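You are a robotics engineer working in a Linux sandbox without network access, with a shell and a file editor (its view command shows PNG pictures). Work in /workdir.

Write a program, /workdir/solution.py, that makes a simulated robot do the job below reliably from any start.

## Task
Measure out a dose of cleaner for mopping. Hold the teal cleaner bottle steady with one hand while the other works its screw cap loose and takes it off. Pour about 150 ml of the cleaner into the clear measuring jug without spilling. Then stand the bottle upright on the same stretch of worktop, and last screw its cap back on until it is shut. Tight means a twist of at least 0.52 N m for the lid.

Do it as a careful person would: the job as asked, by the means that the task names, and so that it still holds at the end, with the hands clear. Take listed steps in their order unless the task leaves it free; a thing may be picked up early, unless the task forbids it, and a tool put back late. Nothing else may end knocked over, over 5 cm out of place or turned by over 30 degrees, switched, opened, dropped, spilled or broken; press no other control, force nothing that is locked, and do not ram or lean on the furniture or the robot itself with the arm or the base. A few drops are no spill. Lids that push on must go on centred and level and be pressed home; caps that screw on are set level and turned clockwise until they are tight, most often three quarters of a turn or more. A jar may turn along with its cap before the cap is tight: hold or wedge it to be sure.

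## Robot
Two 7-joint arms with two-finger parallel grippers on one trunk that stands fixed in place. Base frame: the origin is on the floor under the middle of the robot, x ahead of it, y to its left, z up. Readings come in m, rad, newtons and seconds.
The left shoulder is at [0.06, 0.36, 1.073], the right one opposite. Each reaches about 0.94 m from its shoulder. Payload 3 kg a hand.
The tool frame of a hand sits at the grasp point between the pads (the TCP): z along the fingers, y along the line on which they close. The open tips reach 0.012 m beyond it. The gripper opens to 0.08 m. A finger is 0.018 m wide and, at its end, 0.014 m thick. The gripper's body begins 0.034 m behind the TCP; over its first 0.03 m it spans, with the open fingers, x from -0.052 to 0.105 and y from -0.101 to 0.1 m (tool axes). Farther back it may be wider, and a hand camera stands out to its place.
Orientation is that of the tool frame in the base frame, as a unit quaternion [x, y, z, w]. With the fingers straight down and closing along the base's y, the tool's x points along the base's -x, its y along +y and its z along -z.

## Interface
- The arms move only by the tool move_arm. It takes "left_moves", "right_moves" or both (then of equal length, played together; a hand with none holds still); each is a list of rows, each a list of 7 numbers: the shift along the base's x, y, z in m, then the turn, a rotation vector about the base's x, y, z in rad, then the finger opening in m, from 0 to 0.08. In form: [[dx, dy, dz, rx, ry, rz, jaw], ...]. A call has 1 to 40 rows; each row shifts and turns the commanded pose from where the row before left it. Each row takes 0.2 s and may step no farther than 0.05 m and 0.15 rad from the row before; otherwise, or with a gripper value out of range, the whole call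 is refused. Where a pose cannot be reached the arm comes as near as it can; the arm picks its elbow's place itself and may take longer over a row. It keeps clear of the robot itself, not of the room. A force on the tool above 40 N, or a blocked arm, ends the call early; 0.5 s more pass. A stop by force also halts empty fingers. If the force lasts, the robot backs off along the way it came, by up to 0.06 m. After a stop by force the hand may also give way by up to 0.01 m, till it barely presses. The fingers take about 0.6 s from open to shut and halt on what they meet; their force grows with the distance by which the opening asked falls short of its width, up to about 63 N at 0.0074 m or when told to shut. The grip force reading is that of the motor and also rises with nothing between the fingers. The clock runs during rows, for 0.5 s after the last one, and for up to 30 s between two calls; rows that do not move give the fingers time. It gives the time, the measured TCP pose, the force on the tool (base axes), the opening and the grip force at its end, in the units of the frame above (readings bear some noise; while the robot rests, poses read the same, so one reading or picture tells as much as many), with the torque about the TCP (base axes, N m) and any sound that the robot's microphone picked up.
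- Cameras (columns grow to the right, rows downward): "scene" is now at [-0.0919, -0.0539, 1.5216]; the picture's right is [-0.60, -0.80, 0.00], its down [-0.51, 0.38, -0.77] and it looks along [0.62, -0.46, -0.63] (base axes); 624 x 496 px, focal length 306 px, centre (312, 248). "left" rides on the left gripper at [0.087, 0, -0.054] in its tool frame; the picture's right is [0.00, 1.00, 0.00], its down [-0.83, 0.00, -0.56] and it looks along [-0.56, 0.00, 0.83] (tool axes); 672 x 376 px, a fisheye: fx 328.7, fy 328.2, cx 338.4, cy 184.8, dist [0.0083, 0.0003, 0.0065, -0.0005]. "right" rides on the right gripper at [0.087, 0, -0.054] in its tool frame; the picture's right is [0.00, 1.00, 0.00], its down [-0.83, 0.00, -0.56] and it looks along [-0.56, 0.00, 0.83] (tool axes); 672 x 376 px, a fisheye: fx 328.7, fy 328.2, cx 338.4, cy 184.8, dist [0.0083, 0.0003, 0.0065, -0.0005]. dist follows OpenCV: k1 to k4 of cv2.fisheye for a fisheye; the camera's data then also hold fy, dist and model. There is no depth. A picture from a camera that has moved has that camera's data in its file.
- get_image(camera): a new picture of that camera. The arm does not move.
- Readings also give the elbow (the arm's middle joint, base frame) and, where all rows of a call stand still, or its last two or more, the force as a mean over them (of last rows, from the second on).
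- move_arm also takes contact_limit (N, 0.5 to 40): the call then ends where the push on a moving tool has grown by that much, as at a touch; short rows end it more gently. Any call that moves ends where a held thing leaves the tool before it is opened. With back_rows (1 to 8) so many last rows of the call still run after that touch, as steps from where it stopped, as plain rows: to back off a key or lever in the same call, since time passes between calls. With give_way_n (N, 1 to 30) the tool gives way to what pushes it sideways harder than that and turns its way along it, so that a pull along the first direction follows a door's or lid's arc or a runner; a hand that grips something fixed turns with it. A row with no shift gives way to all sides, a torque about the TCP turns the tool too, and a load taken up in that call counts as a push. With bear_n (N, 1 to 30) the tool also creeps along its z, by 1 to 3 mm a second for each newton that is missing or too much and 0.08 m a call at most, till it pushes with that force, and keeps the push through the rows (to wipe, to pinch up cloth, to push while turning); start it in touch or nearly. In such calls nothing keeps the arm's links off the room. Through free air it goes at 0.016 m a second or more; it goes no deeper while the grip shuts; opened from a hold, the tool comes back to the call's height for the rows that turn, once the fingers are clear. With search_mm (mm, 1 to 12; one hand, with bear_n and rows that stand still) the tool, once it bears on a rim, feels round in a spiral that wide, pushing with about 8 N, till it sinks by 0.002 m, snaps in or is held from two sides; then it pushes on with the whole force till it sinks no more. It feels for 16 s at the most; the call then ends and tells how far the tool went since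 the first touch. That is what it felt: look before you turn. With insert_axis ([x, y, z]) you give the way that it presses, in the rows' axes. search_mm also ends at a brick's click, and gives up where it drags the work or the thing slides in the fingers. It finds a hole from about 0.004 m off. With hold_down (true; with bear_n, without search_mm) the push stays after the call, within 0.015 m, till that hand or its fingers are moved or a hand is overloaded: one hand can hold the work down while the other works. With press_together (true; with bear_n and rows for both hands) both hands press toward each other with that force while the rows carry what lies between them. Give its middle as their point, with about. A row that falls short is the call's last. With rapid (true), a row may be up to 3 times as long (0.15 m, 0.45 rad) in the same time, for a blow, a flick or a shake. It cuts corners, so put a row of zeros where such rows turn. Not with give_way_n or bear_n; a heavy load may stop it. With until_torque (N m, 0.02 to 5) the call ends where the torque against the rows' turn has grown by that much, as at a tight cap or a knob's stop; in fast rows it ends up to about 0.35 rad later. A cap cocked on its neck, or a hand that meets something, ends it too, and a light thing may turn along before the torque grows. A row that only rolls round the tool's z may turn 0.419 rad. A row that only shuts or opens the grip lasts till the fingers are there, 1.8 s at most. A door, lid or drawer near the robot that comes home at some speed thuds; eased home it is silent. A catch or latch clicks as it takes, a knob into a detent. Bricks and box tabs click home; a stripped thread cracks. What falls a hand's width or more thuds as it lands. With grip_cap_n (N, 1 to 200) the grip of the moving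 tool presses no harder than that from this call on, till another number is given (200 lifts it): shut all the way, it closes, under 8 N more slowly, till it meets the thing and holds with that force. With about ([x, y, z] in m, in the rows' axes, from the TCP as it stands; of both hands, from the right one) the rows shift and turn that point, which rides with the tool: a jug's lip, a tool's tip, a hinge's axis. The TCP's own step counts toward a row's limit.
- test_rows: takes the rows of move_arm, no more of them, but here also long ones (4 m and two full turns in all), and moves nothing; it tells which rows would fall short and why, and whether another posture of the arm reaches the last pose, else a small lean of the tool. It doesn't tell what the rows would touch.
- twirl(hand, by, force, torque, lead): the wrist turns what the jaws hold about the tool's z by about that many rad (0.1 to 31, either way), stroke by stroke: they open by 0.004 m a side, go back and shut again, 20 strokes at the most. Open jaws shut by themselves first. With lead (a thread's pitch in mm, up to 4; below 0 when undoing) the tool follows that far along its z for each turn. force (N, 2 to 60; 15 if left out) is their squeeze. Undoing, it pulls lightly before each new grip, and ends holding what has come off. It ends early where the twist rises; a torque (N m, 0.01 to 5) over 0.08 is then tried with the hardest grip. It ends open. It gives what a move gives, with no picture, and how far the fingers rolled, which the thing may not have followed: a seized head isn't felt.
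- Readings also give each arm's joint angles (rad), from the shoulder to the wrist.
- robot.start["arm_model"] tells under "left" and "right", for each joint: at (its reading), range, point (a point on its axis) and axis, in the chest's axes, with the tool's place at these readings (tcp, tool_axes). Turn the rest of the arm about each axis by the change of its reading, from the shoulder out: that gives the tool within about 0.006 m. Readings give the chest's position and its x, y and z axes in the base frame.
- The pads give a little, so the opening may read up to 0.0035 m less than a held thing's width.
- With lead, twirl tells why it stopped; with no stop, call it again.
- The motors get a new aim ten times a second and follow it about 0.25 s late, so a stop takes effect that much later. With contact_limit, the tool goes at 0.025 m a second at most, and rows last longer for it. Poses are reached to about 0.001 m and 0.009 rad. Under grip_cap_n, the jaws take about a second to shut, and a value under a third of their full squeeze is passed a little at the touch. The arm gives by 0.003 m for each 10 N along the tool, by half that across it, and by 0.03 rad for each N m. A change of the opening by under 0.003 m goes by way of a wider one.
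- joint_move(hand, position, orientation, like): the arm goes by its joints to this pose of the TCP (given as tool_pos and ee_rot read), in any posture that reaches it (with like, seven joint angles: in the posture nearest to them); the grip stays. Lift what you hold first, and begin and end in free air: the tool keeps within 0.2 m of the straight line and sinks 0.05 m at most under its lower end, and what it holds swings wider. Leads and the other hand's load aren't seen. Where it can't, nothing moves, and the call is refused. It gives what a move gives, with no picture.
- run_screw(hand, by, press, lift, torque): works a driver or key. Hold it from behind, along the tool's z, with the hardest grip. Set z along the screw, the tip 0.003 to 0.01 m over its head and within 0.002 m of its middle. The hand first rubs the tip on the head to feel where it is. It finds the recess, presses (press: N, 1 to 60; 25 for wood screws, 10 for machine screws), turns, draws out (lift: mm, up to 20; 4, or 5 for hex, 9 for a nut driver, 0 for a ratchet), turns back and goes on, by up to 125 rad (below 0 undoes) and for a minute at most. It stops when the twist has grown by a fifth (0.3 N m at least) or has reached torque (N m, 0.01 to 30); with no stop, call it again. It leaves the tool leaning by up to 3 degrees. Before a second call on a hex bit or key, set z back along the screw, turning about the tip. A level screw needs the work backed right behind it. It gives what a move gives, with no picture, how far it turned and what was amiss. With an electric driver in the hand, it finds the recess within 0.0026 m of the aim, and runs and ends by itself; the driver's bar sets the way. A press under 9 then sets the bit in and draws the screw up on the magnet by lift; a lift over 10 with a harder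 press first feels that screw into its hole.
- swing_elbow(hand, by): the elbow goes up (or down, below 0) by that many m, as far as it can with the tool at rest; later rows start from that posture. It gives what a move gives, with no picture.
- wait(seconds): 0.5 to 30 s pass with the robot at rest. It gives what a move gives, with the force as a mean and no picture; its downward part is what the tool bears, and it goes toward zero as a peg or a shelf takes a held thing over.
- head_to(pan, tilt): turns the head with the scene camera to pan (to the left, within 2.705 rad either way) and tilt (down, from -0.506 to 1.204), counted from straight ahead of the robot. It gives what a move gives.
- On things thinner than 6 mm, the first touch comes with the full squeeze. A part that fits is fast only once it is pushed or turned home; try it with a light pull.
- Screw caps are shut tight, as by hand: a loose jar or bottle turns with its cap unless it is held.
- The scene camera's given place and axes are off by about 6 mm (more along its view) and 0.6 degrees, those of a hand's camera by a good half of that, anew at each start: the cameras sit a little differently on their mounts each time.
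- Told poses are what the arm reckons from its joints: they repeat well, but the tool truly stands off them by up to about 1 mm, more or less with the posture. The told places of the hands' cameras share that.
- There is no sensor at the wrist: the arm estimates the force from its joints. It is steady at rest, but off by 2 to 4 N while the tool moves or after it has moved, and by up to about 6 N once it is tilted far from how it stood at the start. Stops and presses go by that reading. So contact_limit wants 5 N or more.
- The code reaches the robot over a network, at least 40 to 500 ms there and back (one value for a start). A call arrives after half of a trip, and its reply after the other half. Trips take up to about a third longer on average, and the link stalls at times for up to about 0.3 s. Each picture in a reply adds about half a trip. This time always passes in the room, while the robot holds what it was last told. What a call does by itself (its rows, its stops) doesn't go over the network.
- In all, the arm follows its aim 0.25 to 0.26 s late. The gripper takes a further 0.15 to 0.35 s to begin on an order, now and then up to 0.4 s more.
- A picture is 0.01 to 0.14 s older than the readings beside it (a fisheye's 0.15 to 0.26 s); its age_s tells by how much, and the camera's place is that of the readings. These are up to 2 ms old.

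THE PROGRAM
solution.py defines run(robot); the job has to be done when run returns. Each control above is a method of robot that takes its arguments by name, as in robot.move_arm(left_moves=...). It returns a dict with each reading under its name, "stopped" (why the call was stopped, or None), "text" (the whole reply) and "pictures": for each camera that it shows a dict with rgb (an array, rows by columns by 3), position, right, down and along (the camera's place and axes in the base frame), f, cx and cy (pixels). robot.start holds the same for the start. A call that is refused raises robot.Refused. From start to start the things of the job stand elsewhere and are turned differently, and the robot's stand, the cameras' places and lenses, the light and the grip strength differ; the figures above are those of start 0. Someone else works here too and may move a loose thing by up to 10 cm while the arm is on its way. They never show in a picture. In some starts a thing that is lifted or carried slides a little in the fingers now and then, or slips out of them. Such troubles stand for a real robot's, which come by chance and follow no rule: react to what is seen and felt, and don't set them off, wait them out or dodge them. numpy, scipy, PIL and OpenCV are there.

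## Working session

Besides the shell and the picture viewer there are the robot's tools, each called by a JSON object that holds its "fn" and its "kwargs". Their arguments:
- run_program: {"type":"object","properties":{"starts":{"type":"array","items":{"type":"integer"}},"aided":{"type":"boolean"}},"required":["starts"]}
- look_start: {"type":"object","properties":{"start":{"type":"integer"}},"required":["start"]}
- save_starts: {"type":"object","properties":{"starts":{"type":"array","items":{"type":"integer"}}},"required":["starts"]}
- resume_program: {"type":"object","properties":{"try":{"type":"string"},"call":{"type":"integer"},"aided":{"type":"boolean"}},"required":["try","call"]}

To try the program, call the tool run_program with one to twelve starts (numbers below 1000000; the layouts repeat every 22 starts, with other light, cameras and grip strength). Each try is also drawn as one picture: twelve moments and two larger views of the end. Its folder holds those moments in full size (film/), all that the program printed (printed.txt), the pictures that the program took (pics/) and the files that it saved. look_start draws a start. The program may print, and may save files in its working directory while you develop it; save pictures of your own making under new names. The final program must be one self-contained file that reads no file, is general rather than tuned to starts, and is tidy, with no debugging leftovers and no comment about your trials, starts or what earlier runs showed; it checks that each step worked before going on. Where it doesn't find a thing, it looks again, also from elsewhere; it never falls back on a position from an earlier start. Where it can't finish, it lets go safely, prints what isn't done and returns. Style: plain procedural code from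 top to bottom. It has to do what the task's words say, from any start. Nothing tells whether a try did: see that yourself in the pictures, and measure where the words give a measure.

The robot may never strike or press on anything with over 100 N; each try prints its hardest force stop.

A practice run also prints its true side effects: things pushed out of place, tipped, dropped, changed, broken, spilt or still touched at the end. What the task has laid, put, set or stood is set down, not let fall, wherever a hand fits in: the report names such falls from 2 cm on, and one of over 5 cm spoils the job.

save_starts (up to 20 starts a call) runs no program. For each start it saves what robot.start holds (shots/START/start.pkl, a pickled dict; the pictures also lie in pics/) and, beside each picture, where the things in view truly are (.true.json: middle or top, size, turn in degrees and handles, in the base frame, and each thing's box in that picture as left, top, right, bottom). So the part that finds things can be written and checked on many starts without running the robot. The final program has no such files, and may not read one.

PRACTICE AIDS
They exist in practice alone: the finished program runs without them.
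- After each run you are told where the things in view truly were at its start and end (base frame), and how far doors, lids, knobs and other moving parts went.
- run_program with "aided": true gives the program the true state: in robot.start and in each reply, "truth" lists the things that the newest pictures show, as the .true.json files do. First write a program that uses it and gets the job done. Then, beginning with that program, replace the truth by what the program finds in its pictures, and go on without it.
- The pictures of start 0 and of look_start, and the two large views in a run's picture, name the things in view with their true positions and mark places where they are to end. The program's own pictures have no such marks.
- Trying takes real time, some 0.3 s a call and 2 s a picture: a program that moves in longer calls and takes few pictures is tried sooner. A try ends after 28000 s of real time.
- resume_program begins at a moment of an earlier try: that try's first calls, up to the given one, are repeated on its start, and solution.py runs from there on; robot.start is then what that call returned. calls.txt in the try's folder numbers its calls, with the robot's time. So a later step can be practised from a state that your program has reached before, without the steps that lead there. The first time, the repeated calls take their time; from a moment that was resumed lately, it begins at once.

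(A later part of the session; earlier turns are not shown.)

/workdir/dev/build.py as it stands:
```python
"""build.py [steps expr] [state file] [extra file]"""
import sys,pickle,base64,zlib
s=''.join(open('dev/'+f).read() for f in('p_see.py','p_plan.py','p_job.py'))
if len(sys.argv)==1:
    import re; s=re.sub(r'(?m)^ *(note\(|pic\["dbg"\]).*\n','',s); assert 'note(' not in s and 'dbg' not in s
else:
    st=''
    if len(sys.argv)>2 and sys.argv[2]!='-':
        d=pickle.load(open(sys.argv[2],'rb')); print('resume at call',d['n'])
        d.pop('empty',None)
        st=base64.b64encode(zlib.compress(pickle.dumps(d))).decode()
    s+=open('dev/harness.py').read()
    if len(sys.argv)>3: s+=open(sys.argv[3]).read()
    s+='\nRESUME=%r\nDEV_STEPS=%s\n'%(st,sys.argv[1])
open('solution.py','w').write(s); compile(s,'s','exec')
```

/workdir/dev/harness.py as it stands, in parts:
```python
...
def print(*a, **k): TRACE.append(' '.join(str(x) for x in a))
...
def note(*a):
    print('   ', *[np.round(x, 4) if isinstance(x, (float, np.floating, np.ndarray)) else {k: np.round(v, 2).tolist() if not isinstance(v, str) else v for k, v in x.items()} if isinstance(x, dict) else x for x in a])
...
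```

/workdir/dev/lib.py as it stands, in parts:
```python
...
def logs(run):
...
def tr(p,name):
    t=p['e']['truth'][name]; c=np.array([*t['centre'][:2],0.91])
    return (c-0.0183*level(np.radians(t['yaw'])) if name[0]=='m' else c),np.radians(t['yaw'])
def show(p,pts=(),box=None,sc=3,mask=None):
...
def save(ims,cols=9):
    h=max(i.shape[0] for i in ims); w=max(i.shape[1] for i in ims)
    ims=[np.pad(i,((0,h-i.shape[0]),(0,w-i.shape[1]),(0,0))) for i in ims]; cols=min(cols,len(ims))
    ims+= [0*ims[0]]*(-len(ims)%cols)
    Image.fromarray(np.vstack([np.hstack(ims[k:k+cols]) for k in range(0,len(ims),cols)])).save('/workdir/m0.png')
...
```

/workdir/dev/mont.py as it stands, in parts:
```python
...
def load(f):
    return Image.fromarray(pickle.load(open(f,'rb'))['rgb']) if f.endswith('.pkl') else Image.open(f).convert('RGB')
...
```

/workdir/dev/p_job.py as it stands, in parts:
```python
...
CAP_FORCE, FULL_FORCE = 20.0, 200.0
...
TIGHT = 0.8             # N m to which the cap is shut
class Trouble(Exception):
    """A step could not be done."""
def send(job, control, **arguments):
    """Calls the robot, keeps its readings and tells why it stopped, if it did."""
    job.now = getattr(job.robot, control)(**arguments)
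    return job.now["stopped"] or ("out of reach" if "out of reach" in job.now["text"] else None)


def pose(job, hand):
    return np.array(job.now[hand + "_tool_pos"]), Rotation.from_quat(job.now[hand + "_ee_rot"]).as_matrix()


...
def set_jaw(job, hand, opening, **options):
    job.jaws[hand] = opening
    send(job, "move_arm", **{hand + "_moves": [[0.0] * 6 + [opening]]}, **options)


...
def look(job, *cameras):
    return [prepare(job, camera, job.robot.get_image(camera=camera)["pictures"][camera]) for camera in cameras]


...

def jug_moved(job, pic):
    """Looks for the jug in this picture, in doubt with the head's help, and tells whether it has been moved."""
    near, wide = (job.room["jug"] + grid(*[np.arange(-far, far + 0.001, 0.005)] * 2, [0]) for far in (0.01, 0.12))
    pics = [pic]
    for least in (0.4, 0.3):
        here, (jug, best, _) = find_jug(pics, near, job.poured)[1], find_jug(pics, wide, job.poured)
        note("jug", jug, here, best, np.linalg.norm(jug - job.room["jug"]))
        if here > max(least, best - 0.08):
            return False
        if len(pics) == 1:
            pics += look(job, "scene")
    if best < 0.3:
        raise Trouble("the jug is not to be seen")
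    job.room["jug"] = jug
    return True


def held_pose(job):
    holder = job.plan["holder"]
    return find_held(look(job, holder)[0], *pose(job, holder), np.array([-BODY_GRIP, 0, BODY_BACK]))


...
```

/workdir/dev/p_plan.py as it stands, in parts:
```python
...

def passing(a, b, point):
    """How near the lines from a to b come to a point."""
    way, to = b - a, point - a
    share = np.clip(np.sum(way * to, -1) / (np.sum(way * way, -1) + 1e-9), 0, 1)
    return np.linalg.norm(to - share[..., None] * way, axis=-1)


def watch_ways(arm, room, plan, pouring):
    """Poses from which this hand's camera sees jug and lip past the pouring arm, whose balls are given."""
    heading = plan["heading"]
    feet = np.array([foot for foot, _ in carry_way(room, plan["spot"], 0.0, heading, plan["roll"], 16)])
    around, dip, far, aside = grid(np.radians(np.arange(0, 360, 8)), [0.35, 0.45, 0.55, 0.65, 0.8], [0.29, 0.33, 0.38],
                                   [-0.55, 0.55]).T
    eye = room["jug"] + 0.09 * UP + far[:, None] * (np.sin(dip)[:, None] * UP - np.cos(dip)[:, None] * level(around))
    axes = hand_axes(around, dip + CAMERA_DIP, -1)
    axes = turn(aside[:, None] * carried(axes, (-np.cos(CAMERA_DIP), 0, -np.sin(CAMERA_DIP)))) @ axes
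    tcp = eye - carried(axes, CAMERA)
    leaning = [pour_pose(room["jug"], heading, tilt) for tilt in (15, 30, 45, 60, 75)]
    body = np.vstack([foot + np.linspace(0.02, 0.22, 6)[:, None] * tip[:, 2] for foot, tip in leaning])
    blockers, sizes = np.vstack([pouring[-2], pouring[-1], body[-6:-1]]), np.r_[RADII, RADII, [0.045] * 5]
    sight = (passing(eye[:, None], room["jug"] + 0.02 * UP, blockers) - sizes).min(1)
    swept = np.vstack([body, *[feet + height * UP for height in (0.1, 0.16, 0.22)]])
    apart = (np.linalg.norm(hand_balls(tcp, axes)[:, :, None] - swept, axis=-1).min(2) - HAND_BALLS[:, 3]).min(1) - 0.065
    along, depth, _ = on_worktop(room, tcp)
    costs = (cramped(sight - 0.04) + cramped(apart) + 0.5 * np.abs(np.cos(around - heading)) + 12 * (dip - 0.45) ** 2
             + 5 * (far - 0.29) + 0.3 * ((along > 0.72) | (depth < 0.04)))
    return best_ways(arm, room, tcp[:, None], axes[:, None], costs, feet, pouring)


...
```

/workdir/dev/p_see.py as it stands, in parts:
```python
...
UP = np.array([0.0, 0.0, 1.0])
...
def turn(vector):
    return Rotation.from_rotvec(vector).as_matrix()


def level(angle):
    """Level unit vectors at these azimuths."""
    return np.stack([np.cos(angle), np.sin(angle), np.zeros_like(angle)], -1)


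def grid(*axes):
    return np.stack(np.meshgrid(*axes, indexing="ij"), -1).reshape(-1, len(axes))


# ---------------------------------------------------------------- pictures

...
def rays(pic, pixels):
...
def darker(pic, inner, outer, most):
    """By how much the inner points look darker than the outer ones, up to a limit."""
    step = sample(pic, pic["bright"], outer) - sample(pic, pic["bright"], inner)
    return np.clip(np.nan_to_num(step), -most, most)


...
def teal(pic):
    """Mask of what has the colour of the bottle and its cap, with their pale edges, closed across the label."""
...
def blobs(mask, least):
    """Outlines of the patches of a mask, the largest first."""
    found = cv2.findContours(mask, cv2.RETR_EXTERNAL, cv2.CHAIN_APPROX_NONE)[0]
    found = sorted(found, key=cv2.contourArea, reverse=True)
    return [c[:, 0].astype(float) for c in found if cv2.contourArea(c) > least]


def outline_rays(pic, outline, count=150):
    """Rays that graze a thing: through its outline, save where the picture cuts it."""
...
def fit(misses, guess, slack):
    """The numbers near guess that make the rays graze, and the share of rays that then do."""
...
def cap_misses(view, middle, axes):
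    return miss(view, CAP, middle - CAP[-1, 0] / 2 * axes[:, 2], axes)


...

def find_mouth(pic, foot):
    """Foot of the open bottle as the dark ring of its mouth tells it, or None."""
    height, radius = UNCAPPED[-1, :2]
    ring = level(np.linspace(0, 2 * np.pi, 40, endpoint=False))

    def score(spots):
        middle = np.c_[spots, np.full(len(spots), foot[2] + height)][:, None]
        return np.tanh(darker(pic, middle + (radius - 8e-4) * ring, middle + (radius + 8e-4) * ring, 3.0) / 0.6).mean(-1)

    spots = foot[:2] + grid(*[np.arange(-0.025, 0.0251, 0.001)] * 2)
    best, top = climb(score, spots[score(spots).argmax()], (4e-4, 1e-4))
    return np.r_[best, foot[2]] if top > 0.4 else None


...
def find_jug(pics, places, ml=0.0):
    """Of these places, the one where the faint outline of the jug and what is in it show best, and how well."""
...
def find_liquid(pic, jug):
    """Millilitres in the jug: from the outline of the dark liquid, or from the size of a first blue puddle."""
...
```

```bash
cd /workdir; cut -c1-330 runs/030_start207/trace.txt | grep -n -A40 "done measure_out" | head -70
```

```text
136:=== done measure_out at call 93
137-=== done stand_bottle at call 93
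138-#94 jm left travel<bring_cap<screw_cap_on posture off 0.01  |l [0.757 0.103 1.191] y30 t26
139-#95 jm left travel<bring_cap<screw_cap_on posture off 0.04  |l [0.719 0.106 1.194] y62 t20
140-#96 jm left travel<bring_cap<screw_cap_on posture off 0.05  |l [0.681 0.112 1.198] y98 t13
141-#97 jm left travel<bring_cap<screw_cap_on posture off 0.03  |c [0.606 0.134 1.034] y168 t0 |l [0.643 0.121 1.2  ] y132 t6
142-#98 jm left travel<bring_cap<screw_cap_on posture off 0.07  |l [0.606 0.135 1.204] y166 t0
143-#99 move_arm set_cap<screw_cap_on t292.8 l [0.6053, 0.136, 1.2064] F [1.5, 0.1, -0.1] Tz -0.18 g 0.0391  |l [0.605 0.136 1.203] y166 t1
144-#100 pic left look_at_neck<set_cap<screw_cap_on  |l [0.605 0.136 1.203] y166 t0
145-    neck [0.6056 0.1331 0.9076] (np.float64(0.7894736842105263), array([ 0.0031, -0.0007,  0.0042,  0.0317]))
146-#101 move_arm set_cap<screw_cap_on t295.0 l [0.6035, 0.1343, 1.1735] F [1.3, 0.4, 0.9] Tz 0.0 g 0.0391  |c [0.605 0.134 1.034] y168 t0 |l [0.604 0.134 1.17 ] y166 t0
147-#102 move_arm set_cap<screw_cap_on t297.5 l [0.6037, 0.1344, 1.1734] F [-0.2, -0.1, 1.5] Tz 0.07 g 0.0391 ('stopped', "stopped in row 8 (left hand): the force on the tool changed by as much as was asked; the commanded pose now lies on the row's line")  |l [0.604 0.134 1.17 ] y166 t1
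148-#103 move_arm set_jaw<screw_cap_on t299.1 l [0.6037, 0.1343, 1.1734] F [0.5, 0.2, -0.3] Tz -0.04 g 0.0388  |l [0.604 0.134 1.17 ] y166 t0
149-#104 twirl screw_cap_on t332.9 l [0.6048, 0.1327, 1.1699] F [0.9, -0.2, -0.5] Tz 0.02 g 0.0591 ('fingers rolled', '10.001') ('strokes', '4')  |l [0.605 0.134 1.153] y-28 t0
150-#105 move_arm set_jaw<unscrew<screw_cap_on t334.0 l [0.6048, 0.1327, 1.1698] F [1.0, -0.1, -0.7] Tz 0.02 g 0.0591 
151-#106 twirl unscrew<screw_cap_on t377.2 l [0.6062, 0.1329, 1.1737] F [2.0, -0.3, 1.1] Tz -0.09 g 0.0591 ('stopped', 'it turns too hard, or the strokes slip, at about 1.83 N m') ('fingers rolled', '-3.892') ('strokes', '5')  |c [0.608 0.133 1.034] y170 t0 |l [0.608 0.133 1.153] y-25 t0
152-#107 twirl unscrew<screw_cap_on t429.1 l [0.6063, 0.1335, 1.1739] F [1.3, -0.4, -0.1] Tz -0.15 g 0.0585 ('stopped', 'it turns too hard, or the strokes slip, at about 1.76 N m') ('fingers rolled', '-4.555') ('strokes', '5')  |c [0.608 0.133 1.034] y169 t0
153-#108 twirl unscrew<screw_cap_on t511.0 l [0.6048, 0.1353, 1.174] F [1.6, -1.6, 0.9] Tz -0.06 g 0.0585 ('stopped', 'it turns too hard, or the strokes slip, at about 1.71 N m') ('fingers rolled', '-5.882') ('strokes', '7')  |c [0.607 0.133 1.034] y170 t0 |l [0.607 0.133 1.153] y-24 t0
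154-Could not screw cap on: the cap does not come off.
155-#109 move_arm set_jaw<let_go_of_cap t512.3 l [0.6048, 0.1353, 1.1739] F [1.7, -1.4, 0.7] Tz -0.04 g 0.0496 
156-#110 move_arm set_jaw<let_go_of_cap t513.6 l [0.6048, 0.1352, 1.1739] F [1.2, -1.4, 0.7] Tz -0.04 g 0.0636 
157-#111 move_arm set_jaw<let_go_of_cap t515.1 l [0.6048, 0.1352, 1.1739] F [1.6, -0.9, 0.8] Tz -0.07 g 0.0796 
158-#112 move_arm draw_back<let_go_of_cap t519.0 l [0.6048, 0.135, 1.2438] F [1.6, -1.9, -0.5] Tz -0.21 g 0.0796 
159-=== done let_go_of_cap at call 112
160-#113 move_arm set_jaw<let_go_of_bottle t520.7 r [0.5885, 0.1378, 1.0123] F [-3.3, -3.3, -1.5] Tz 0.23 g 0.08 
161-#114 move_arm draw_back<let_go_of_bottle t525.4 r [0.5005, 0.1575, 1.0125] F [-2.6, -3.3, -1.5] Tz 0.26 g 0.08 
162-#115 pic left check_bottle<let_go_of_bottle 
163-#116 pic right check_bottle<let_go_of_bottle 
164-    bottle [0.6096 0.1327 0.9076] 169.9546 0.0041
165-=== done let_go_of_bottle at call 116
166-The jug holds about 146 ml of cleaner.
167-Not done: the cap is not on tight.
```

```bash
cd /workdir; cut -c1-230 runs/030_start221/trace.txt | sed -n '1,61p' | grep -v " jm " | grep -v slid | cut -c1-170; ls runs/030_start221 | head -30; cat runs/030_start221/printed.txt | head; ls runs/ | wc -l
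```

```text
    survey [0.5966 0.3483 0.9095] 1.0579 [0.5261 0.5568 0.9095] 0.007 [ 0.5936 -0.092   0.9095] 0.6922 0.3632 0.8555 0.4058
=== done survey at call 0
    {'cost': 2.26, 'holder': 'right', 'capper': 'left', 'spot': [0.61, 0.14, 0.91], 'azimuth': -0.39, 'heading': -1.56, 'roll': 1.0}
#4 pic left check_bottle<fetch<take_hold 
#5 pic scene check_bottle<fetch<take_hold 
    bottle [0.5967 0.3482 0.9095] 60.9053 0.0002
#6 move_arm fetch<take_hold t20.2 l [0.5968, 0.3483, 1.1955] F [-0.8, 0.8, 0.1] Tz 0.1 g 0.08 
#7 move_arm fetch<take_hold t22.9 l [0.597, 0.3483, 1.1503] F [0.1, 0.5, -0.1] Tz 0.1 g 0.08 
#8 move_arm set_jaw<grip<fetch<take_hold t26.8 l [0.597, 0.3483, 1.1503] F [0.2, 0.3, -0.2] Tz 0.14 g 0.0393 
#9 move_arm shift<fetch<take_hold t28.4 l [0.5969, 0.3488, 1.1551] F [-0.9, 0.5, -9.9] Tz -0.06 g 0.0393  |c [0.597 0.348 1.039] y-119 t0 |l [0.597 0.348 1.154] y-119 t0
#10 move_arm fetch<take_hold t33.2 l [0.6089, 0.1376, 1.1611] F [0.0, 0.7, -10.4] Tz 0.04 g 0.0393  |c [0.608 0.138 1.045] y157 t1 |l [0.609 0.137 1.161] y157 t1
#11 move_arm shift<set_down<fetch t36.3 l [0.6084, 0.1376, 1.1504] F [-1.2, -0.3, -4.8] Tz 0.07 g 0.0393  |c [0.607 0.138 1.034] y157 t1 |l [0.608 0.137 1.15 ] y157 t1
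#12 move_arm set_jaw<fetch<take_hold t38.5 l [0.6087, 0.1376, 1.1506] F [-0.8, -0.4, 0.4] Tz 0.07 g 0.08  |c [0.606 0.139 1.034] y157 t0 |l [0.606 0.139 1.149] y157 t0
#13 move_arm shift<fetch<take_hold t40.1 l [0.6081, 0.1375, 1.1941] F [-0.6, -0.9, -1.3] Tz 0.12 g 0.08 
#14 pic left check_bottle<fetch<take_hold 
#15 pic scene check_bottle<fetch<take_hold 
    bottle [0.6055 0.1404 0.9095] 155.226 0.004
#26 pic left check_bottle<take_hold 
#27 pic right check_bottle<take_hold 
    bottle [0.6056 0.1384 0.9095] 157.8913 0.002
#28 move_arm grip_body<take_hold t62.0 r [0.5241, 0.1711, 1.0147] F [-3.2, -1.1, 1.4] Tz 0.44 g 0.08 
#29 move_arm grip_body<take_hold t65.7 r [0.5885, 0.1454, 1.0142] F [-3.4, -1.0, 2.3] Tz 0.35 g 0.08 
#30 move_arm set_jaw<grip<grip_body<take_hold t67.6 r [0.5884, 0.1456, 1.0143] F [-3.9, -1.2, 2.7] Tz 0.36 g 0.0594  |c [0.606 0.138 1.034] y157 t0 |l [0.606 0.138 1.149]
#31 pic right held_pose<grip_body<take_hold 
=== done take_hold at call 31
#32 move_arm take_cap_off t70.4 l [0.6051, 0.1386, 1.1955] F [-0.5, -1.7, -1.5] Tz 0.05 g 0.08 
#33 pic left take_cap_off 
#34 move_arm take_cap_off t74.0 l [0.6059, 0.1385, 1.1953] F [-0.3, -1.2, -0.5] Tz 0.11 g 0.08 
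#35 pic left take_cap_off 
    top [0.605  0.1387 0.9105]
#36 move_arm take_cap_off t76.5 l [0.6045, 0.1384, 1.1973] F [-0.7, -0.6, -0.1] Tz 0.07 g 0.08 
#37 move_arm take_cap_off t79.4 l [0.6056, 0.1387, 1.1509] F [-1.6, -1.3, -0.7] Tz 0.12 g 0.08 
#38 move_arm set_jaw<unscrew<take_cap_off t80.3 l [0.6056, 0.1387, 1.1512] F [-1.1, -1.3, -0.8] Tz 0.08 g 0.08 
#39 twirl unscrew<take_cap_off t133.8 l [0.6071, 0.138, 1.1617] F [-0.6, 0.0, -2.3] Tz 0.12 g 0.0384 ('stopped', 'it has come off its thread and is still held') ('fingers
#40 move_arm set_jaw<grip<unscrew<take_cap_off t135.2 l [0.6071, 0.138, 1.1616] F [-0.4, 0.2, -2.1] Tz 0.14 g 0.0384 
#41 move_arm shift<unscrew<take_cap_off t137.9 l [0.6073, 0.1383, 1.2068] F [-0.3, -1.0, -1.6] Tz 0.06 g 0.0384  |l [0.607 0.138 1.203] y150 t0
#42 pic left look_at_neck<unscrew<take_cap_off 
    neck [0.6065 0.1392 0.9095] (np.float64(0.8562874251497006), array([0.0006, 0.0009, 0.0039, 0.0052]))
=== done take_cap_off at call 42
    {'cost': 1.98, 'holder': 'right', 'capper': 'left', 'spot': [0.6, 0.14, 0.91], 'azimuth': -0.37, 'heading': -1.56, 'roll': 1.0}
#49 pic left prepare_pour<measure_out  |l [0.777 0.061 1.189] y-22 t32
    jug [ 0.5943 -0.1043  0.9095] 0.493 0.5784 0.0123
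#50 pic scene jug_moved<prepare_pour<measure_out  |l [0.777 0.06  1.189] y-22 t32
    jug [ 0.7176 -0.212   0.9095] 0.3396 0.3457 0.1726
#51 test every row is in reach
#52 move_arm carry<carry_to_jug<measure_out t154.8 r [0.5826, 0.1328, 1.0341] F [-2.9, -1.3, -6.2] Tz 0.45 g 0.0592  |c [0.602 0.128 1.054] y168 t0
#54 pic left carry_to_jug<measure_out 
    jug [ 0.5929 -0.1043  0.9095] 0.4415 0.6456 0.0123
#55 pic scene jug_moved<carry_to_jug<measure_out 
    jug [ 0.6886 -0.21    0.9095] 0.1186 0.239 0.1515
Could not measure out: the jug is not to be seen.
calls.pkl
calls.txt
film
film.png
log.pkl
pics
printed.txt
solution.py
state_let_go_of_bottle.pkl
state_let_go_of_cap.pkl
state_screw_cap_on.pkl
state_stand_bottle.pkl
state_survey.pkl
state_take_cap_off.pkl
state_take_hold.pkl
trace.txt
ml [0, 0, 0, 4, 4] | Could not measure out: the jug is not to be seen. Could not pick up cap: it is lost. Could not measure out: found no way to pour into the jug. Could not screw cap on: the cap is not in the hand. Not done: the dose is not measured out. Not done: the cap is not on tight.
79
```

```bash
cd /workdir; cat > dev/j4.py <<'EOF'
exec(open('/workdir/dev/lib.py').read())
rng=np.random.default_rng(0); R=[]
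for run in sorted(sum([glob.glob(f'runs/{r}*/log.pkl') for r in sys.argv[1:]],[])):
    name=run.split('/')[1]; L=logs(name); first=None; o=name; ml=0; true=None
    for n,p in L.items():
        w=p['e']['who']
        if 'measuring jug' in p['e']['truth'] and true is None: true=tr(p,'measuring jug')[0]
        if w.startswith(('prepare_pour','carry_to_jug','pour<')) and p['e']['cam']!='scene':
            if first is None:
                sv=p['e']['room']['jug']
                first,s,_=find_jug([p],sv+grid(*[np.arange(-0.02,0.021,0.005)]*2,[0]),ml)
                o+=' survey %.0f watch %.0f dz %.1f|'%(1000*np.linalg.norm((sv-true)[:2]),1000*np.linalg.norm((first-true)[:2]),1000*(sv[2]-0.91))
            near,wide=(first+grid(*[np.arange(-far,far+0.001,0.005)]*2,[0]) for far in (0.01,0.12))
            here=find_jug([p],near,ml)[1]; j,best,rival=find_jug([p],wide,ml)
            fake=[find_jug([p],near+rng.uniform(0.035,0.1)*level(rng.uniform(0,6.3)),ml)[1] for _ in range(6)]
            if w[1]=="o": ml=find_liquid(p,first)
            R.append((w[1],ml,here,best,rival,max(fake),np.linalg.norm(j-first),name,n))
            o+=' %s%d/%d/%d'%(w[1],100*here,100*rival,100*max(fake))+('!%d'%(100*best) if np.linalg.norm(j-first)>0.02 else '')
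    print(o[:260],flush=True)
pickle.dump(R,open('/tmp/j4.pkl','wb'))
EOF
time python3 dev/j4.py 026 030
```

```text
026_start108 survey 6 watch 3 dz -1.7| r91/37/24 a90/39/36 a93/38/26 r91/37/34 a91/37/34 a92/38/38 a91/38/25 o92/36/28 o90/38/27 o89/36/33 o92/36/29 o90/33/26 o175/52/36 r188/51/42 a187/52/57 a189/47/32 a187/46/56 o162/53/50 o151/49/56 o155/45/41
026_start201 survey 4 watch 7 dz -0.7| r86/43/35 a85/38/26 a87/39/37 a87/39/22 o86/39/34 r85/41/30 a85/41/36 a86/41/32 a86/39/31 o86/40/31 o86/39/34 o86/39/30 o85/39/33 o178/47/33 o150/45/32 o149/44/43 o154/42/42
026_start202 survey 5 watch 2 dz -2.4| r95/40/19 a93/38/32 a95/39/32 a93/40/20 o93/38/37 o93/38/45 o93/40/23 o92/39/20 o93/37/21 o171/56/38 o154/50/50 o150/53/37 o153/53/34
026_start203 survey 3 watch 1 dz 1.5| r87/43/36 a87/37/36 a86/35/45 a83/34/47 o84/36/45 o83/35/23 o86/37/35 o84/37/45 o83/37/35 o170/53/36 o148/49/40 o150/47/44 o150/48/42
026_start204 survey 5 watch 11 dz -2.0| r80/42/40 a80/45/35 a81/45/30 a80/42/30 o81/43/40 o80/43/33 o80/42/36 o80/42/40 o80/45/44 o131/57/37 o142/59/38 o125/47/44 o130/47/56
026_start205 survey 5 watch 6 dz 2.1| r55/39/35 a53/40/38 a57/38/41 a54/36/37 o53/35/30 o57/34/17 o58/34/27 o57/33/29 o61/34/31 o146/66/39 o124/54/40 o119/51/39 o118/53/48
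026_start206 survey 4 watch 2 dz 0.8| r91/38/13 a93/36/30 a91/37/29 a91/39/34 o93/39/24 o93/39/40 o92/38/36 o92/33/32 o91/34/23 o181/56/44 o156/53/37 o154/55/36 o162/52/47
026_start207 survey 4 watch 10 dz -2.4| r62/40/30 a62/37/32 a62/38/31 a62/41/35 o62/40/27 o61/38/32 o62/37/29 o61/39/30 o64/37/33 o146/64/68 o128/53/55 o123/45/40 o132/47/56 r139/42/50 r134/45/57 a131/49/27 a131/52/30 a132/49/54 o114/43/28
026_start208 survey 2 watch 4 dz 2.6| r90/26/32 a90/27/25 a91/27/29 a90/23/26 o89/23/44 o90/24/21 o90/26/17 o91/32/30 o90/32/18 o89/26/26 o144/45/45 o150/46/46 o150/47/36
026_start209 survey 3 watch 4 dz 1.4| r83/29/28 a89/24/25 r91/28/28 a91/30/23 a87/33/26 a90/27/23 o91/29/34 o88/29/29 o89/28/26 o90/28/29 o90/38/34 o160/39/30 o159/40/25 o155/40/49 o159/46/33
026_start210 survey 5 watch 2 dz 0.7| r89/50/49 a86/40/49 a87/40/42 a87/40/38 o85/40/29 o89/39/36 o87/42/32 o87/42/31 o84/36/40 o174/51/53 o149/51/49 o153/43/56 o155/43/55
026_start211 survey 5 watch 6 dz -4.1| r83/31/33 a83/34/34 a83/33/32 a83/34/30 o82/38/32 o83/37/31 o83/36/31 o83/34/31 o74/34/32 o163/54/60 o139/54/33 o140/55/61 o147/54/56
030_start207 survey 4 watch 10 dz -2.4| r64/42/33 a65/37/37 a66/39/34 a65/40/23 o62/39/26 o64/40/24 o65/41/24 o66/39/24 o55/39/29 o147/59/44 o137/56/28 o136/44/40 o138/46/45
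030_start212 survey 5 watch 6 dz 2.4| r85/32/32 a85/32/32 a88/33/22 a87/36/25 o88/36/26 o85/34/31 o88/36/27 o88/36/36 o85/37/16 o178/52/31 o152/42/38 o152/45/39 o159/45/61
030_start213 survey 8 watch 6 dz 0.5| r89/31/32 a90/35/27 a90/34/39 a91/41/39 o89/34/31 o90/39/33 o90/41/23 o90/43/31 o90/41/48 o174/59/66 o158/50/60 o161/51/36 o165/49/53 o166/52/23
030_start214 survey 12 watch 6 dz 0.5| r93/41/32 a92/40/22 a93/46/32 a90/43/47 o90/42/30 o91/42/35 o89/46/48 o92/39/31 o90/45/34 o178/47/48 o156/45/51 o154/46/31 o156/46/48
030_start215 survey 14 watch 11 dz -3.1| r97/42/40 a98/34/41 a98/37/23 a94/40/37 o95/42/22 o94/48/34 o95/40/24 o95/39/35 o92/41/28 o176/57/32 o159/53/32 o165/54/26 o165/53/51
030_start216 survey 3 watch 7 dz -0.8| r86/36/35 a86/35/40 a85/37/30 a87/35/26 o88/36/40 o87/36/30 o86/35/26 o84/38/43 o87/38/35 o173/58/30 o150/51/30 o150/53/55 o155/51/26
030_start217 survey 2 watch 5 dz -2.4| r80/35/34 a78/38/28 a63/51/34 a79/44/35 o78/42/33 o77/42/32 o74/42/36 o74/42/29 o74/42/37 o161/52/58 o138/49/37 o147/48/58 o144/47/36 o146/49/42
030_start218 survey 5 watch 8 dz -0.4| r92/38/23 a90/42/32 a89/43/28 a90/38/40 o91/37/33 o91/37/23 o89/38/26 o91/42/28 o88/37/35 o185/50/70 o152/44/54 r163/44/49 a162/46/43 a160/43/38 a164/43/50 o148/44/40 o156/43/49 o155/45/48 o153/45/36
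030_start219 survey 2 watch 4 dz 1.6| r87/47/16 a89/45/32 a89/46/42 a90/45/45 o89/46/40 o89/44/25 o90/46/18 o90/44/30 o90/34/35 o180/47/27 o158/48/57 o156/48/59 o159/53/39
030_start220 survey 2 watch 6 dz -0.7| r90/37/38 a90/38/41 a91/36/36 a91/39/31 o90/40/34 o90/40/34 o90/39/32 o90/42/31 o89/37/33 o182/58/59 o152/49/43 o150/51/62 o157/52/36
030_start221 survey 7 watch 6 dz -0.5| r57/44/35 a64/42/33 r58/44/45 a61/44/38 a61/45/37 a63/40/45 o62/40/31 o63/41/43 o62/41/39 o61/42/36 o54/49/42 r129/56/51 r14/30/20!34 a9/32/13!59
030_start222 survey 6 watch 0 dz -1.0| r95/32/15 r97/31/32 a96/33/31 a96/32/33 a96/31/30 o95/30/35 o96/32/21 o94/33/19 o95/30/31 o96/31/35 o176/42/34 o153/35/29 o155/35/39 o155/36/39
real	1m32.228s
user	1m48.911s
sys	0m2.163s
```

```bash
cd /workdir; cat > dev/c2.py <<'EOF'
import pickle,glob,sys,numpy as np
np.set_printoptions(precision=4,suppress=True,linewidth=200)
for run in sorted(sum([glob.glob(f'runs/{r}*/calls.pkl') for r in sys.argv[1:]],[])):
    C=pickle.load(open(run,'rb')); o=run.split('/')[1]; off=None
    for i,c in enumerate(C):
        h=c['args'].get('hand') or ('left' if 'left_moves' in c['args'] else 'right')
        T={t['name']:t for t in c.get('truth') or []}
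        if c['name']=='twirl' and 'come off' in str(c['stopped']): off=c[h+'_tool_pos'][2]; o+=' off %.4f lid %s'%(off,T['lid']['centre'][2] if 'lid' in T else None)
        if c['who'].startswith('set_cap') and c['args'].get('contact_limit')==12 or (c['who'].startswith('screw_cap_on') and c['name']=='move_arm' and c['args'].get('contact_limit')==12):
            P=C[i-1]; TP={t['name']:t for t in P.get('truth') or []}
            d=(np.array(TP['lid']['centre'])-TP['cleaner bottle']['centre'])[:2]*1000 if 'lid' in TP and 'cleaner bottle' in TP else None
            o+=' | seat %+.4f F %.1f %s lidz %s pre-offset %s'%(c[h+'_tool_pos'][2]-off,c[h+'_wrist_force'][2],'STOP' if c['stopped'] else '',T.get('lid',{}).get('centre',[0,0,0])[2],d)
        if c['name']=='twirl' and c['args']['by']>0: o+=' rolled %s'%c['fingers rolled']
    print(o)
EOF
python3 dev/c2.py 024 026 030
```

```text
024_start105 off 1.1621 lid 1.157 | seat -0.0047 F 3.9  lidz 1.153 pre-offset [-1.  0.] rolled 4.538
024_start106 off 1.1608 lid 1.158 | seat -0.0052 F 1.4  lidz 1.153 pre-offset [0. 0.] rolled 4.451
024_start108 off 1.1616 lid 1.158 | seat +0.0087 F 1.1 STOP lidz 0 pre-offset None rolled 0.0
024_start109 off 1.1617 lid 1.158 | seat -0.0050 F 2.1  lidz 1.153 pre-offset [ 0. -1.] rolled 4.52
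024_start110 off 1.1629 lid 1.159 | seat -0.0066 F -0.5  lidz 1.153 pre-offset [-1. -1.] rolled 4.451
024_start111 off 1.1621 lid 1.158 | seat -0.0054 F 2.6  lidz 1.152 pre-offset [ 0. -1.] rolled 4.259
024_start112 off 1.1661 lid 1.161 | seat -0.0042 F 2.0  lidz 1.156 pre-offset [0. 0.] rolled 7.941
024_start113 off 1.1605 lid 1.157 | seat -0.0048 F 5.1  lidz 1.153 pre-offset [0. 1.] rolled 6.196
024_start114 off 1.1625 lid 1.159 | seat -0.0066 F 2.3  lidz 1.153 pre-offset [-1.  0.] rolled 4.538
024_start120 off 1.1621 lid 1.159 | seat -0.0057 F 0.4  lidz 1.153 pre-offset [-1.  0.] rolled 4.782
024_start126 off 1.1621 lid 1.159 | seat -0.0058 F 1.6  lidz 1.153 pre-offset [ 0. -1.] rolled 5.288
024_start99 off 1.1598 lid 1.157 | seat -0.0047 F 5.7  lidz 1.153 pre-offset [ 0. -1.] rolled 8.395
026_start108 off 1.1609 lid 1.158 | seat -0.0056 F 1.7  lidz 1.153 pre-offset [-1.  0.] rolled 5.393
026_start201 off 1.1615 lid 1.158 | seat -0.0055 F 1.2  lidz 1.153 pre-offset [1. 0.] rolled 4.608
026_start202 off 1.1616 lid 1.158 | seat -0.0053 F -0.8  lidz 1.153 pre-offset [1. 1.] rolled 4.328
026_start203 off 1.1627 lid 1.158 | seat -0.0054 F 1.4  lidz 1.153 pre-offset [0. 0.] rolled 4.451
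026_start204 off 1.1623 lid 1.158 | seat -0.0059 F 3.3  lidz 1.153 pre-offset [1. 0.] rolled 4.538
026_start205 off 1.1622 lid 1.159 | seat -0.0064 F 0.9  lidz 1.153 pre-offset [-1.  0.] rolled 4.259
026_start206 off 1.1619 lid 1.158 | seat -0.0053 F 3.3  lidz 1.152 pre-offset [-1.  1.] rolled 4.451
026_start207 off 1.1619 lid 1.159 | seat -0.0062 F 2.9  lidz 1.153 pre-offset [ 0. -1.] rolled 4.259
026_start208 off 1.1675 lid 1.159 | seat -0.0057 F -0.4  lidz 1.153 pre-offset [ 0. -1.] rolled 4.52
026_start209 off 1.1618 lid 1.158 | seat -0.0057 F 1.6  lidz 1.153 pre-offset [1. 0.] rolled 4.555
026_start210 off 1.1621 lid 1.159 | seat -0.0063 F 3.1  lidz 1.153 pre-offset [-1.  1.] rolled 4.171
026_start211 off 1.1614 lid 1.159 | seat -0.0048 F 3.1  lidz 1.154 pre-offset [ 0. -1.] rolled 5.288
030_start207 off 1.1618 lid 1.159 | seat +0.0116 F 1.5 STOP lidz 1.17 pre-offset [-1.  0.] rolled 10.001
030_start212 off 1.1625 lid 1.158 | seat -0.0058 F 0.1  lidz 1.153 pre-offset [ 0. -1.] rolled 4.538
030_start213 off 1.1609 lid 1.157 | seat -0.0048 F 4.3  lidz 1.152 pre-offset [0. 0.] rolled 4.084
030_start214 off 1.1613 lid 1.159 | seat -0.0059 F 1.6  lidz 1.153 pre-offset [0. 1.] rolled 4.451
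030_start215 off 1.1621 lid 1.158 | seat -0.0050 F 3.1  lidz 1.153 pre-offset [ 0. -2.] rolled 4.451
030_start216 off 1.1623 lid 1.158 | seat -0.0056 F 0.1  lidz 1.153 pre-offset [-1. -1.] rolled 4.451
030_start217 off 1.1631 lid 1.159 | seat +0.0114 F 1.0 STOP lidz 1.17 pre-offset [1. 1.] rolled 9.285
030_start218 off 1.1615 lid 1.158 | seat -0.0056 F 3.2  lidz 1.153 pre-offset [0. 0.] rolled 4.451
030_start219 off 1.1609 lid 1.157 | seat -0.0044 F 3.8  lidz 1.153 pre-offset [ 1. -2.] rolled 4.451
030_start220 off 1.1623 lid 1.159 | seat -0.0062 F -0.5  lidz 1.153 pre-offset [0. 1.] rolled 4.084
030_start221 off 1.1617 lid 1.158 | seat -0.0050 F 0.6  lidz 1.153 pre-offset [0. 0.] rolled 4.957 off 1.1610 lid 1.158
030_start222 off 1.1623 lid 1.158 | seat -0.0058 F 4.8  lidz 1.153 pre-offset [0. 1.] rolled 4.451
```

```bash
cd /workdir; grep -n "set_cap\|done stand_bottle" runs/030_start217/trace.txt | cut -c1-200; python3 - <<'EOF'
import re
s=open('dev/p_job.py').read()
old=s[s.index('def jug_moved'):s.index('def held_pose')]
new='''def jug_moved(job, pic):
    """Finds the jug anew in this picture, or else with the head, and tells whether it has been moved."""
    last = job.room["jug"]
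    near, wide = (last + grid(*[np.arange(-far, far + 0.001, 0.005)] * 2, [0]) for far in (0.02, 0.12))
    for _ in range(2):
        (here, fits, _), (there, best, rival) = (find_jug([pic], places, job.poured) for places in (near, wide))
        note("jug", here, fits, there, best, rival)
        if fits > max(0.35, best - 0.1):
            job.room["jug"] = (last + here) / 2
            return False
        if best > max(0.5, rival + 0.08):
            job.room["jug"] = there
            return True
        pic = look(job, "scene")[0]
    raise Trouble("the jug is not to be seen")


'''
s=s.replace(old,new)
open('dev/p_job.py','w').write(s)
EOF
cat > dev/x12.py <<'EOF'

def exp(job):
    hand = job.plan['capper']
    send(job, "move_arm", **{hand + "_moves": [[0.0] * 6 + [job.jaws[hand]]] * 2}, bear_n=8, search_mm=5)
    builtins.print(job.now['text'][:1500])
    builtins.print(job.cap_off[0], pose(job, hand)[0])
    set_jaw(job, hand, 0.0, grip_cap_n=FULL_FORCE)
    why = send(job, "twirl", hand=hand, by=10.0, force=CAP_FORCE, lead=4.0, torque=TIGHT)
    builtins.print(why, job.now['fingers rolled'])
EOF
python3 dev/build.py '[exp]' runs/030_start207/state_stand_bottle.pkl dev/x12.py
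```

```text
143:=== done stand_bottle at call 97
150:#104 move_arm set_cap<screw_cap_on t256.5 l [0.6089, 0.1416, 1.2081] F [0.6, 2.1, 0.6] Tz 0.01 g 0.0392  |l [0.609 0.142 1.204] y-172 t1
151:#105 pic left look_at_neck<set_cap<screw_cap_on 
153:#106 move_arm set_cap<screw_cap_on t258.1 l [0.6102, 0.1409, 1.1747] F [0.3, 0.9, -0.2] Tz 0.04 g 0.0392  |l [0.61  0.141 1.17 ] y-173 t1
154:#107 move_arm set_cap<screw_cap_on t260.5 l [0.6102, 0.1409, 1.1745] F [0.6, 0.4, 1.0] Tz -0.04 g 0.0392 ('stopped', "stopped in row 9 (left hand): the force on the tool changed by as much as was 
resume at call 93
```

{"fn": "resume_program", "kwargs": {"try": "030_start207", "call": 102, "aided": true}}

```text
start 207: the program ran to its end; ended at 324 s after 3 calls; force stops 0; side effects: floor cleaner is still touched; picture: runs/031_start207/film.png
truly, at the start (base frame, m): cleaner bottle middle [0.602, 0.193, 1.034], turned 176.0 degrees; measuring jug middle [0.649, -0.077, 0.982], turned -17.0 degrees; left tea point worktop top [0.838, 0.122, 0.91], turned -90.0 degrees; lid middle [0.602, 0.193, 1.149], turned 176.0 degrees; kettle lid middle [0.919, 0.237, 1.125], turned to -0.0 degrees (shut 0.0, open 82.0)
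truly, at the end (base frame, m): cleaner bottle middle [0.606, 0.133, 1.034], turned 168.0 degrees; measuring jug middle [0.649, -0.077, 0.982], turned -17.0 degrees; left tea point worktop top [0.838, 0.122, 0.91], turned -90.0 degrees; lid middle [0.606, 0.133, 1.15], turned -101.0 degrees; kettle switch middle [0.821, 0.185, 0.948], turned to 0.0 degrees (shut 0.0, open 14.0); kettle lid middle [0.919, 0.237, 1.125], turned to -0.0 degrees (shut 0.0, open 82.0); kettle middle [0.918, 0.209, 1.024], turned -90.0 degrees; kettle base middle [0.918, 0.24, 0.921], turned -90.0 degrees
truly, parts that move: kettle lid turns from 0 (shut) to 82 (open) degrees: -0 at the start, -0 to -0 on the way, -0 at the end; kettle switch turns from 0 (shut) to 14 (open) degrees: 0 at the start, 0 to 0 on the way, 0 at the end
t: 302.4
left_tool_pos: [0.6048, 0.1338, 1.1559]
left_ee_rot: [-0.59, 0.807, -0.004, 0.003]
left_wrist_force: [3.0, -0.7, 1.3]
left_mean force: [1.35, 0.05, 5.51]
left_torque: [-0.08, 0.31, -0.08]
left_finger_gap: 0.0391
left_gripper_force: 20.7
left_joint angles: [0.405, 0.08, -0.01, 1.751, 0.0, 1.3, 1.656]
left_elbow: [0.1591, 0.319, 1.381]
right_tool_pos: [0.5878, 0.1385, 1.0125]
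right_ee_rot: [0.703, -0.081, 0.702, 0.082]
right_wrist_force: [-4.4, -3.8, 0.0]
right_mean force: [-3.68, -3.39, -0.38]
right_torque: [0.49, -0.03, 0.35]
right_finger_gap: 0.0597
right_gripper_force: 66.5
right_joint angles: [1.424, 0.672, -0.525, 1.738, -1.593, 1.11, -0.742]
right_elbow: [0.1379, -0.1161, 1.276]
left joints allow a turn about the tool's z of: [5.236, -0.349]
the left tool went since the first touch: [0.0011, -0.0005, -0.0174]
chest position: [-0.0001, 0.0001, 1.073]
chest axes: [[1.0, 0.0, 0.0], [0.0, 1.0, 0.0], [0.0, 0.0, 1.0]]
head pan, tilt: [0.133, 0.506]
stopped in row 2 (left hand): it sank and bears again, or is held from two sides; the commanded pose is now the measured one
[0.6054 0.1358 1.1617] [0.6048 0.1338 1.1559]
the twist at the wrist rose to the torque asked for 4.102
ml [] |
```

```bash
cd /workdir; cp dev/p_job.py dev/p_job_v4.py; cp dev/p_see.py dev/p_see_v4.py; cp dev/p_plan.py dev/p_plan_v4.py; grep -n " pic " runs/030_start221/trace.txt | tail -12 | cut -c1-150; cat > dev/v4.py <<'EOF'
exec(open('/workdir/dev/lib.py').read())
L=logs('030_start221'); ks=[k for k in L if k>=142]
print([(k,L[k]['e']['cam']) for k in ks])
save([show(L[k],sc=1) for k in [142,143]+ks[-4:]],2)
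EOF
python3 dev/v4.py
```

```text
206:#162 pic scene jug_moved<prepare_pour<measure_out 
209:#164 pic left prepare_pour<measure_out 
211:#165 pic scene jug_moved<prepare_pour<measure_out 
215:#168 pic right held_pose<slid_badly<carry_to_jug<measure_out 
217:#169 pic left carry_to_jug<measure_out 
219:#170 pic scene jug_moved<carry_to_jug<measure_out 
222:#172 pic right held_pose<slid_badly<stand_bottle<measure_out 
225:#174 pic right held_pose<slid_badly<stand_bottle<measure_out 
231:#179 pic right check_bottle<grip_anew<stand_bottle<measure_out 
236:#183 pic right held_pose<grip_body<grip_anew<stand_bottle 
247:#190 pic left check_bottle<let_go_of_bottle 
248:#191 pic right check_bottle<let_go_of_bottle 
[(142, 'left'), (143, 'scene'), (144, 'right'), (146, 'right'), (148, 'right'), (153, 'right'), (157, 'right'), (161, 'left'), (162, 'scene'), (164, 'left'), (165, 'scene'), (168, 'right'), (169, 'left'), (170, 'scene'), (172, 'right'), (174, 'right'), (179, 'right'), (183, 'right'), (190, 'left'), (191, 'right')]
```

View /workdir/m0.png

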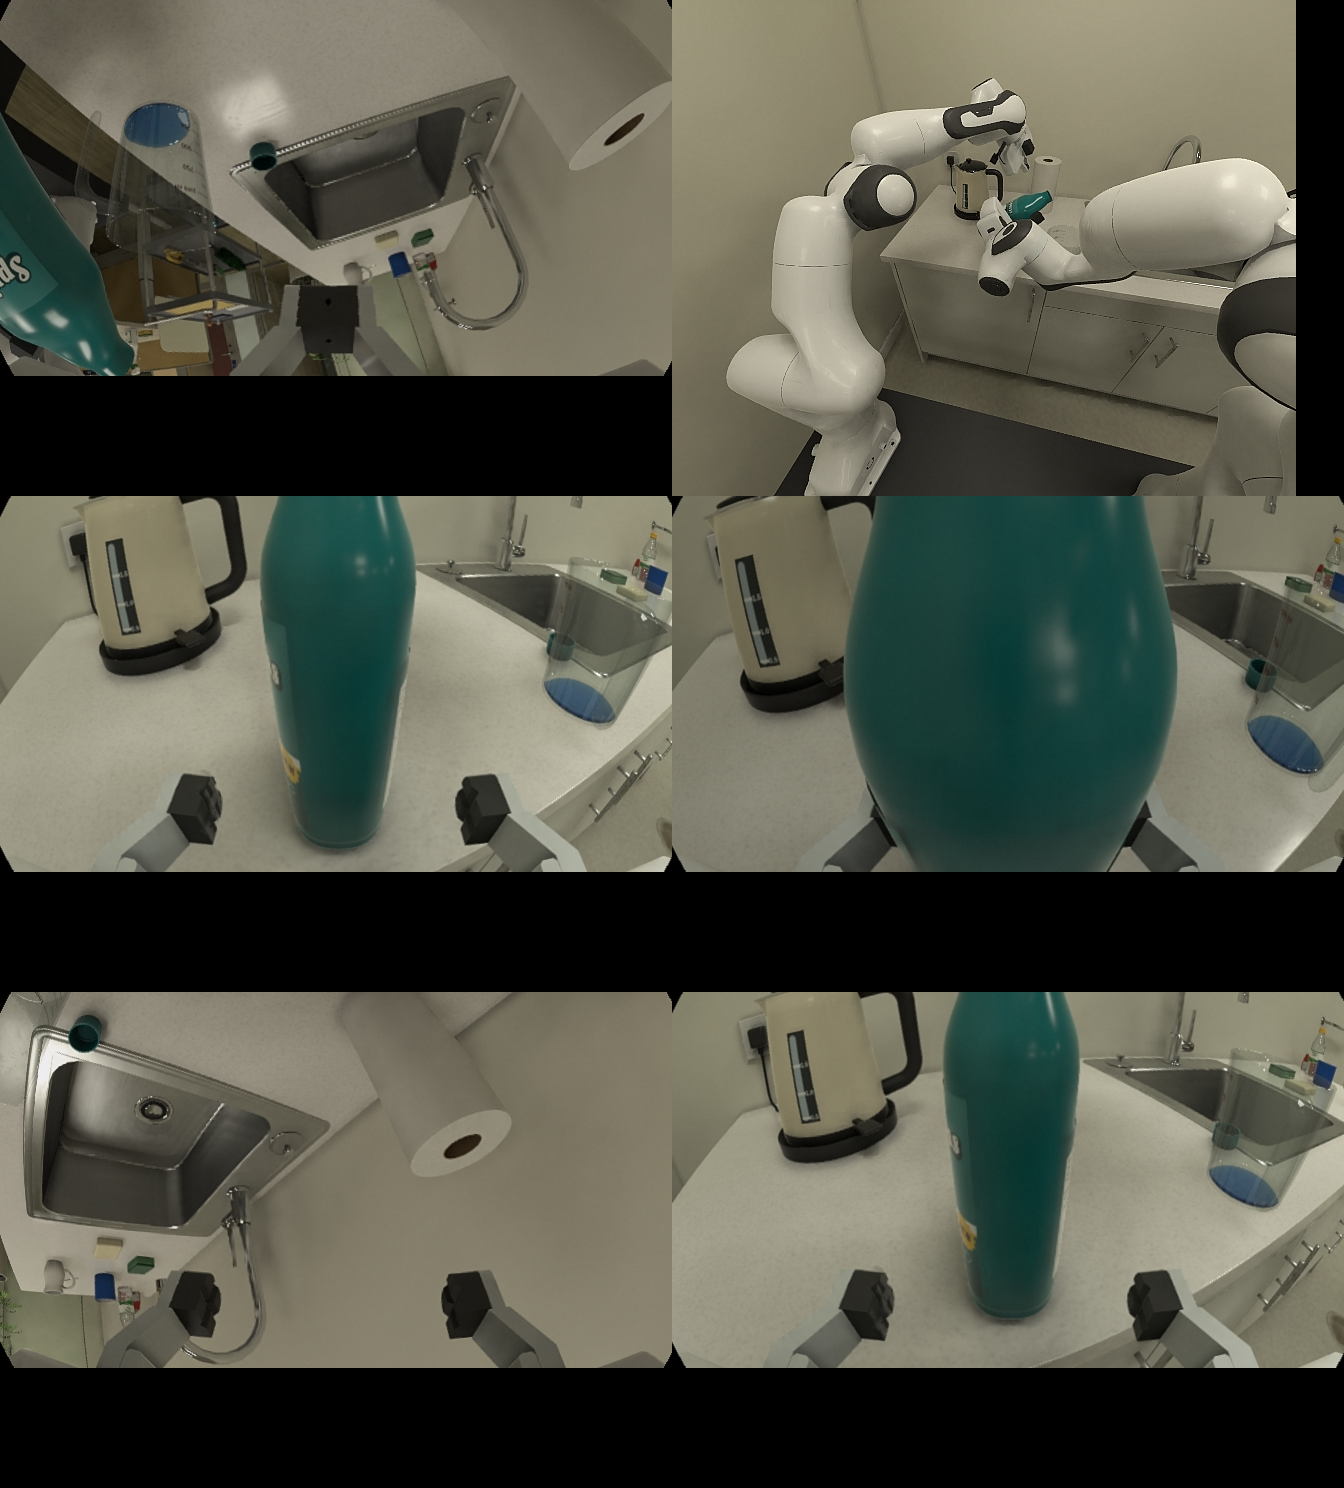

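```bash
cd /workdir; python3 - <<'EOF'
s=open('dev/p_see.py').read()
new='''def find_loose_cap(pics, bottle):
    """The cap on the worktop of this bottle: its middle, its axis, and whether it lies with its top up; or None."""
    patches = [(cv2.contourArea(outline), pic, outline) for pic in pics for outline in blobs(teal(pic), 60)]
    for area, pic, outline in sorted(patches, key=lambda patch: -patch[0]):
        eye, way = pic["position"], rays(pic, outline.mean(0))
        far = (bottle[2] + 0.016 - eye[2]) / min(way[2], -0.01)
        place, view = eye + far * way, outline_rays(pic, outline)
        past = passing(eye, place, bottle + np.linspace(0.03, 0.22, 5)[:, None] * UP).min()
        if not 0.0006 < area * (far / pic["f"]) ** 2 < 0.0025 or far > 1.3 or past < 0.04 or len(view[1]) < 25:
            continue
        fits = []
        for rise, tip, yaw in [(0.012, 0.0, 0.0)] + [(0.02, np.pi / 2, yaw) for yaw in (0.0, 0.8, 1.6, 2.4)]:
            def misses(x):
                return 2 * cap_misses(view, x[:3], turn(x[3] * UP) @ turn([0, tip, 0]))

            best, share = fit(misses, [*place[:2], bottle[2] + rise, yaw], np.array([0.05, 0.05, 0.001, 2.0]))
            fits.append((np.abs(misses(best)).mean(), share, best[:3], np.sin(tip) * level(best[3]) + np.cos(tip) * UP))
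        _, share, middle, axis = min(fits, key=lambda found: found[0])
        if share > 0.7:
            ring = level(np.linspace(0, 2 * np.pi, 24))
            hollow = darker(pic, middle + 0.0115 * UP + 0.014 * ring, middle + 0.0115 * UP + 0.018 * ring, 1.0).mean()
            pic["dbg"] = [round(1e3 * f[0], 2) for f in fits], share, hollow, area
            return middle, axis, axis[2] > 0.5 and hollow < 0.1
    return None


def find_mouth('''
s=s.replace('def find_mouth(',new)
p=open('dev/p_plan.py').read()
old=p[p.index('def passing('):p.index('def watch_ways')]
p=p.replace(old,'')
s=s.replace('# ---------------------------------------------------------------- pictures',old+'# ---------------------------------------------------------------- pictures')
open('dev/p_see.py','w').write(s); open('dev/p_plan.py','w').write(p)
EOF
cat > dev/c3.py <<'EOF'
exec(open('/workdir/dev/lib.py').read())
for run in sorted(sum([glob.glob(f'runs/{r}*/log.pkl') for r in sys.argv[1:]],[])):
    name=run.split('/')[1]; L=logs(name)
    for n,p in L.items():
        T=p['e']['truth']
        if p['e']['who'].startswith('held_pose') : continue
        f=find_loose_cap([p],p['e']['room']['bottle'])
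        low='lid' in T and T['lid']['centre'][2]<1
        if f or low: print(name,n,p['e']['cam'],p['e']['who'][:20],f,p.get('dbg'),(T['lid']['centre'],T['lid']['tilt']) if 'lid' in T else None)
EOF
time python3 dev/c3.py 030_start221 024_start108 030_start21[2-5]
```

```text
Traceback (most recent call last):
  File "/workdir/dev/c3.py", line 7, in <module>
    f=find_loose_cap([p],p['e']['room']['bottle'])
  File "<string>", line 300, in find_loose_cap
cv2.error: OpenCV(4.12.0) /io/opencv/modules/imgproc/src/shapedescr.cpp:315: error: (-215:Assertion failed) npoints >= 0 && (depth == CV_32F || depth == CV_32S) in function 'contourArea'


real	0m0.924s
user	0m0.908s
sys	0m0.098s
```

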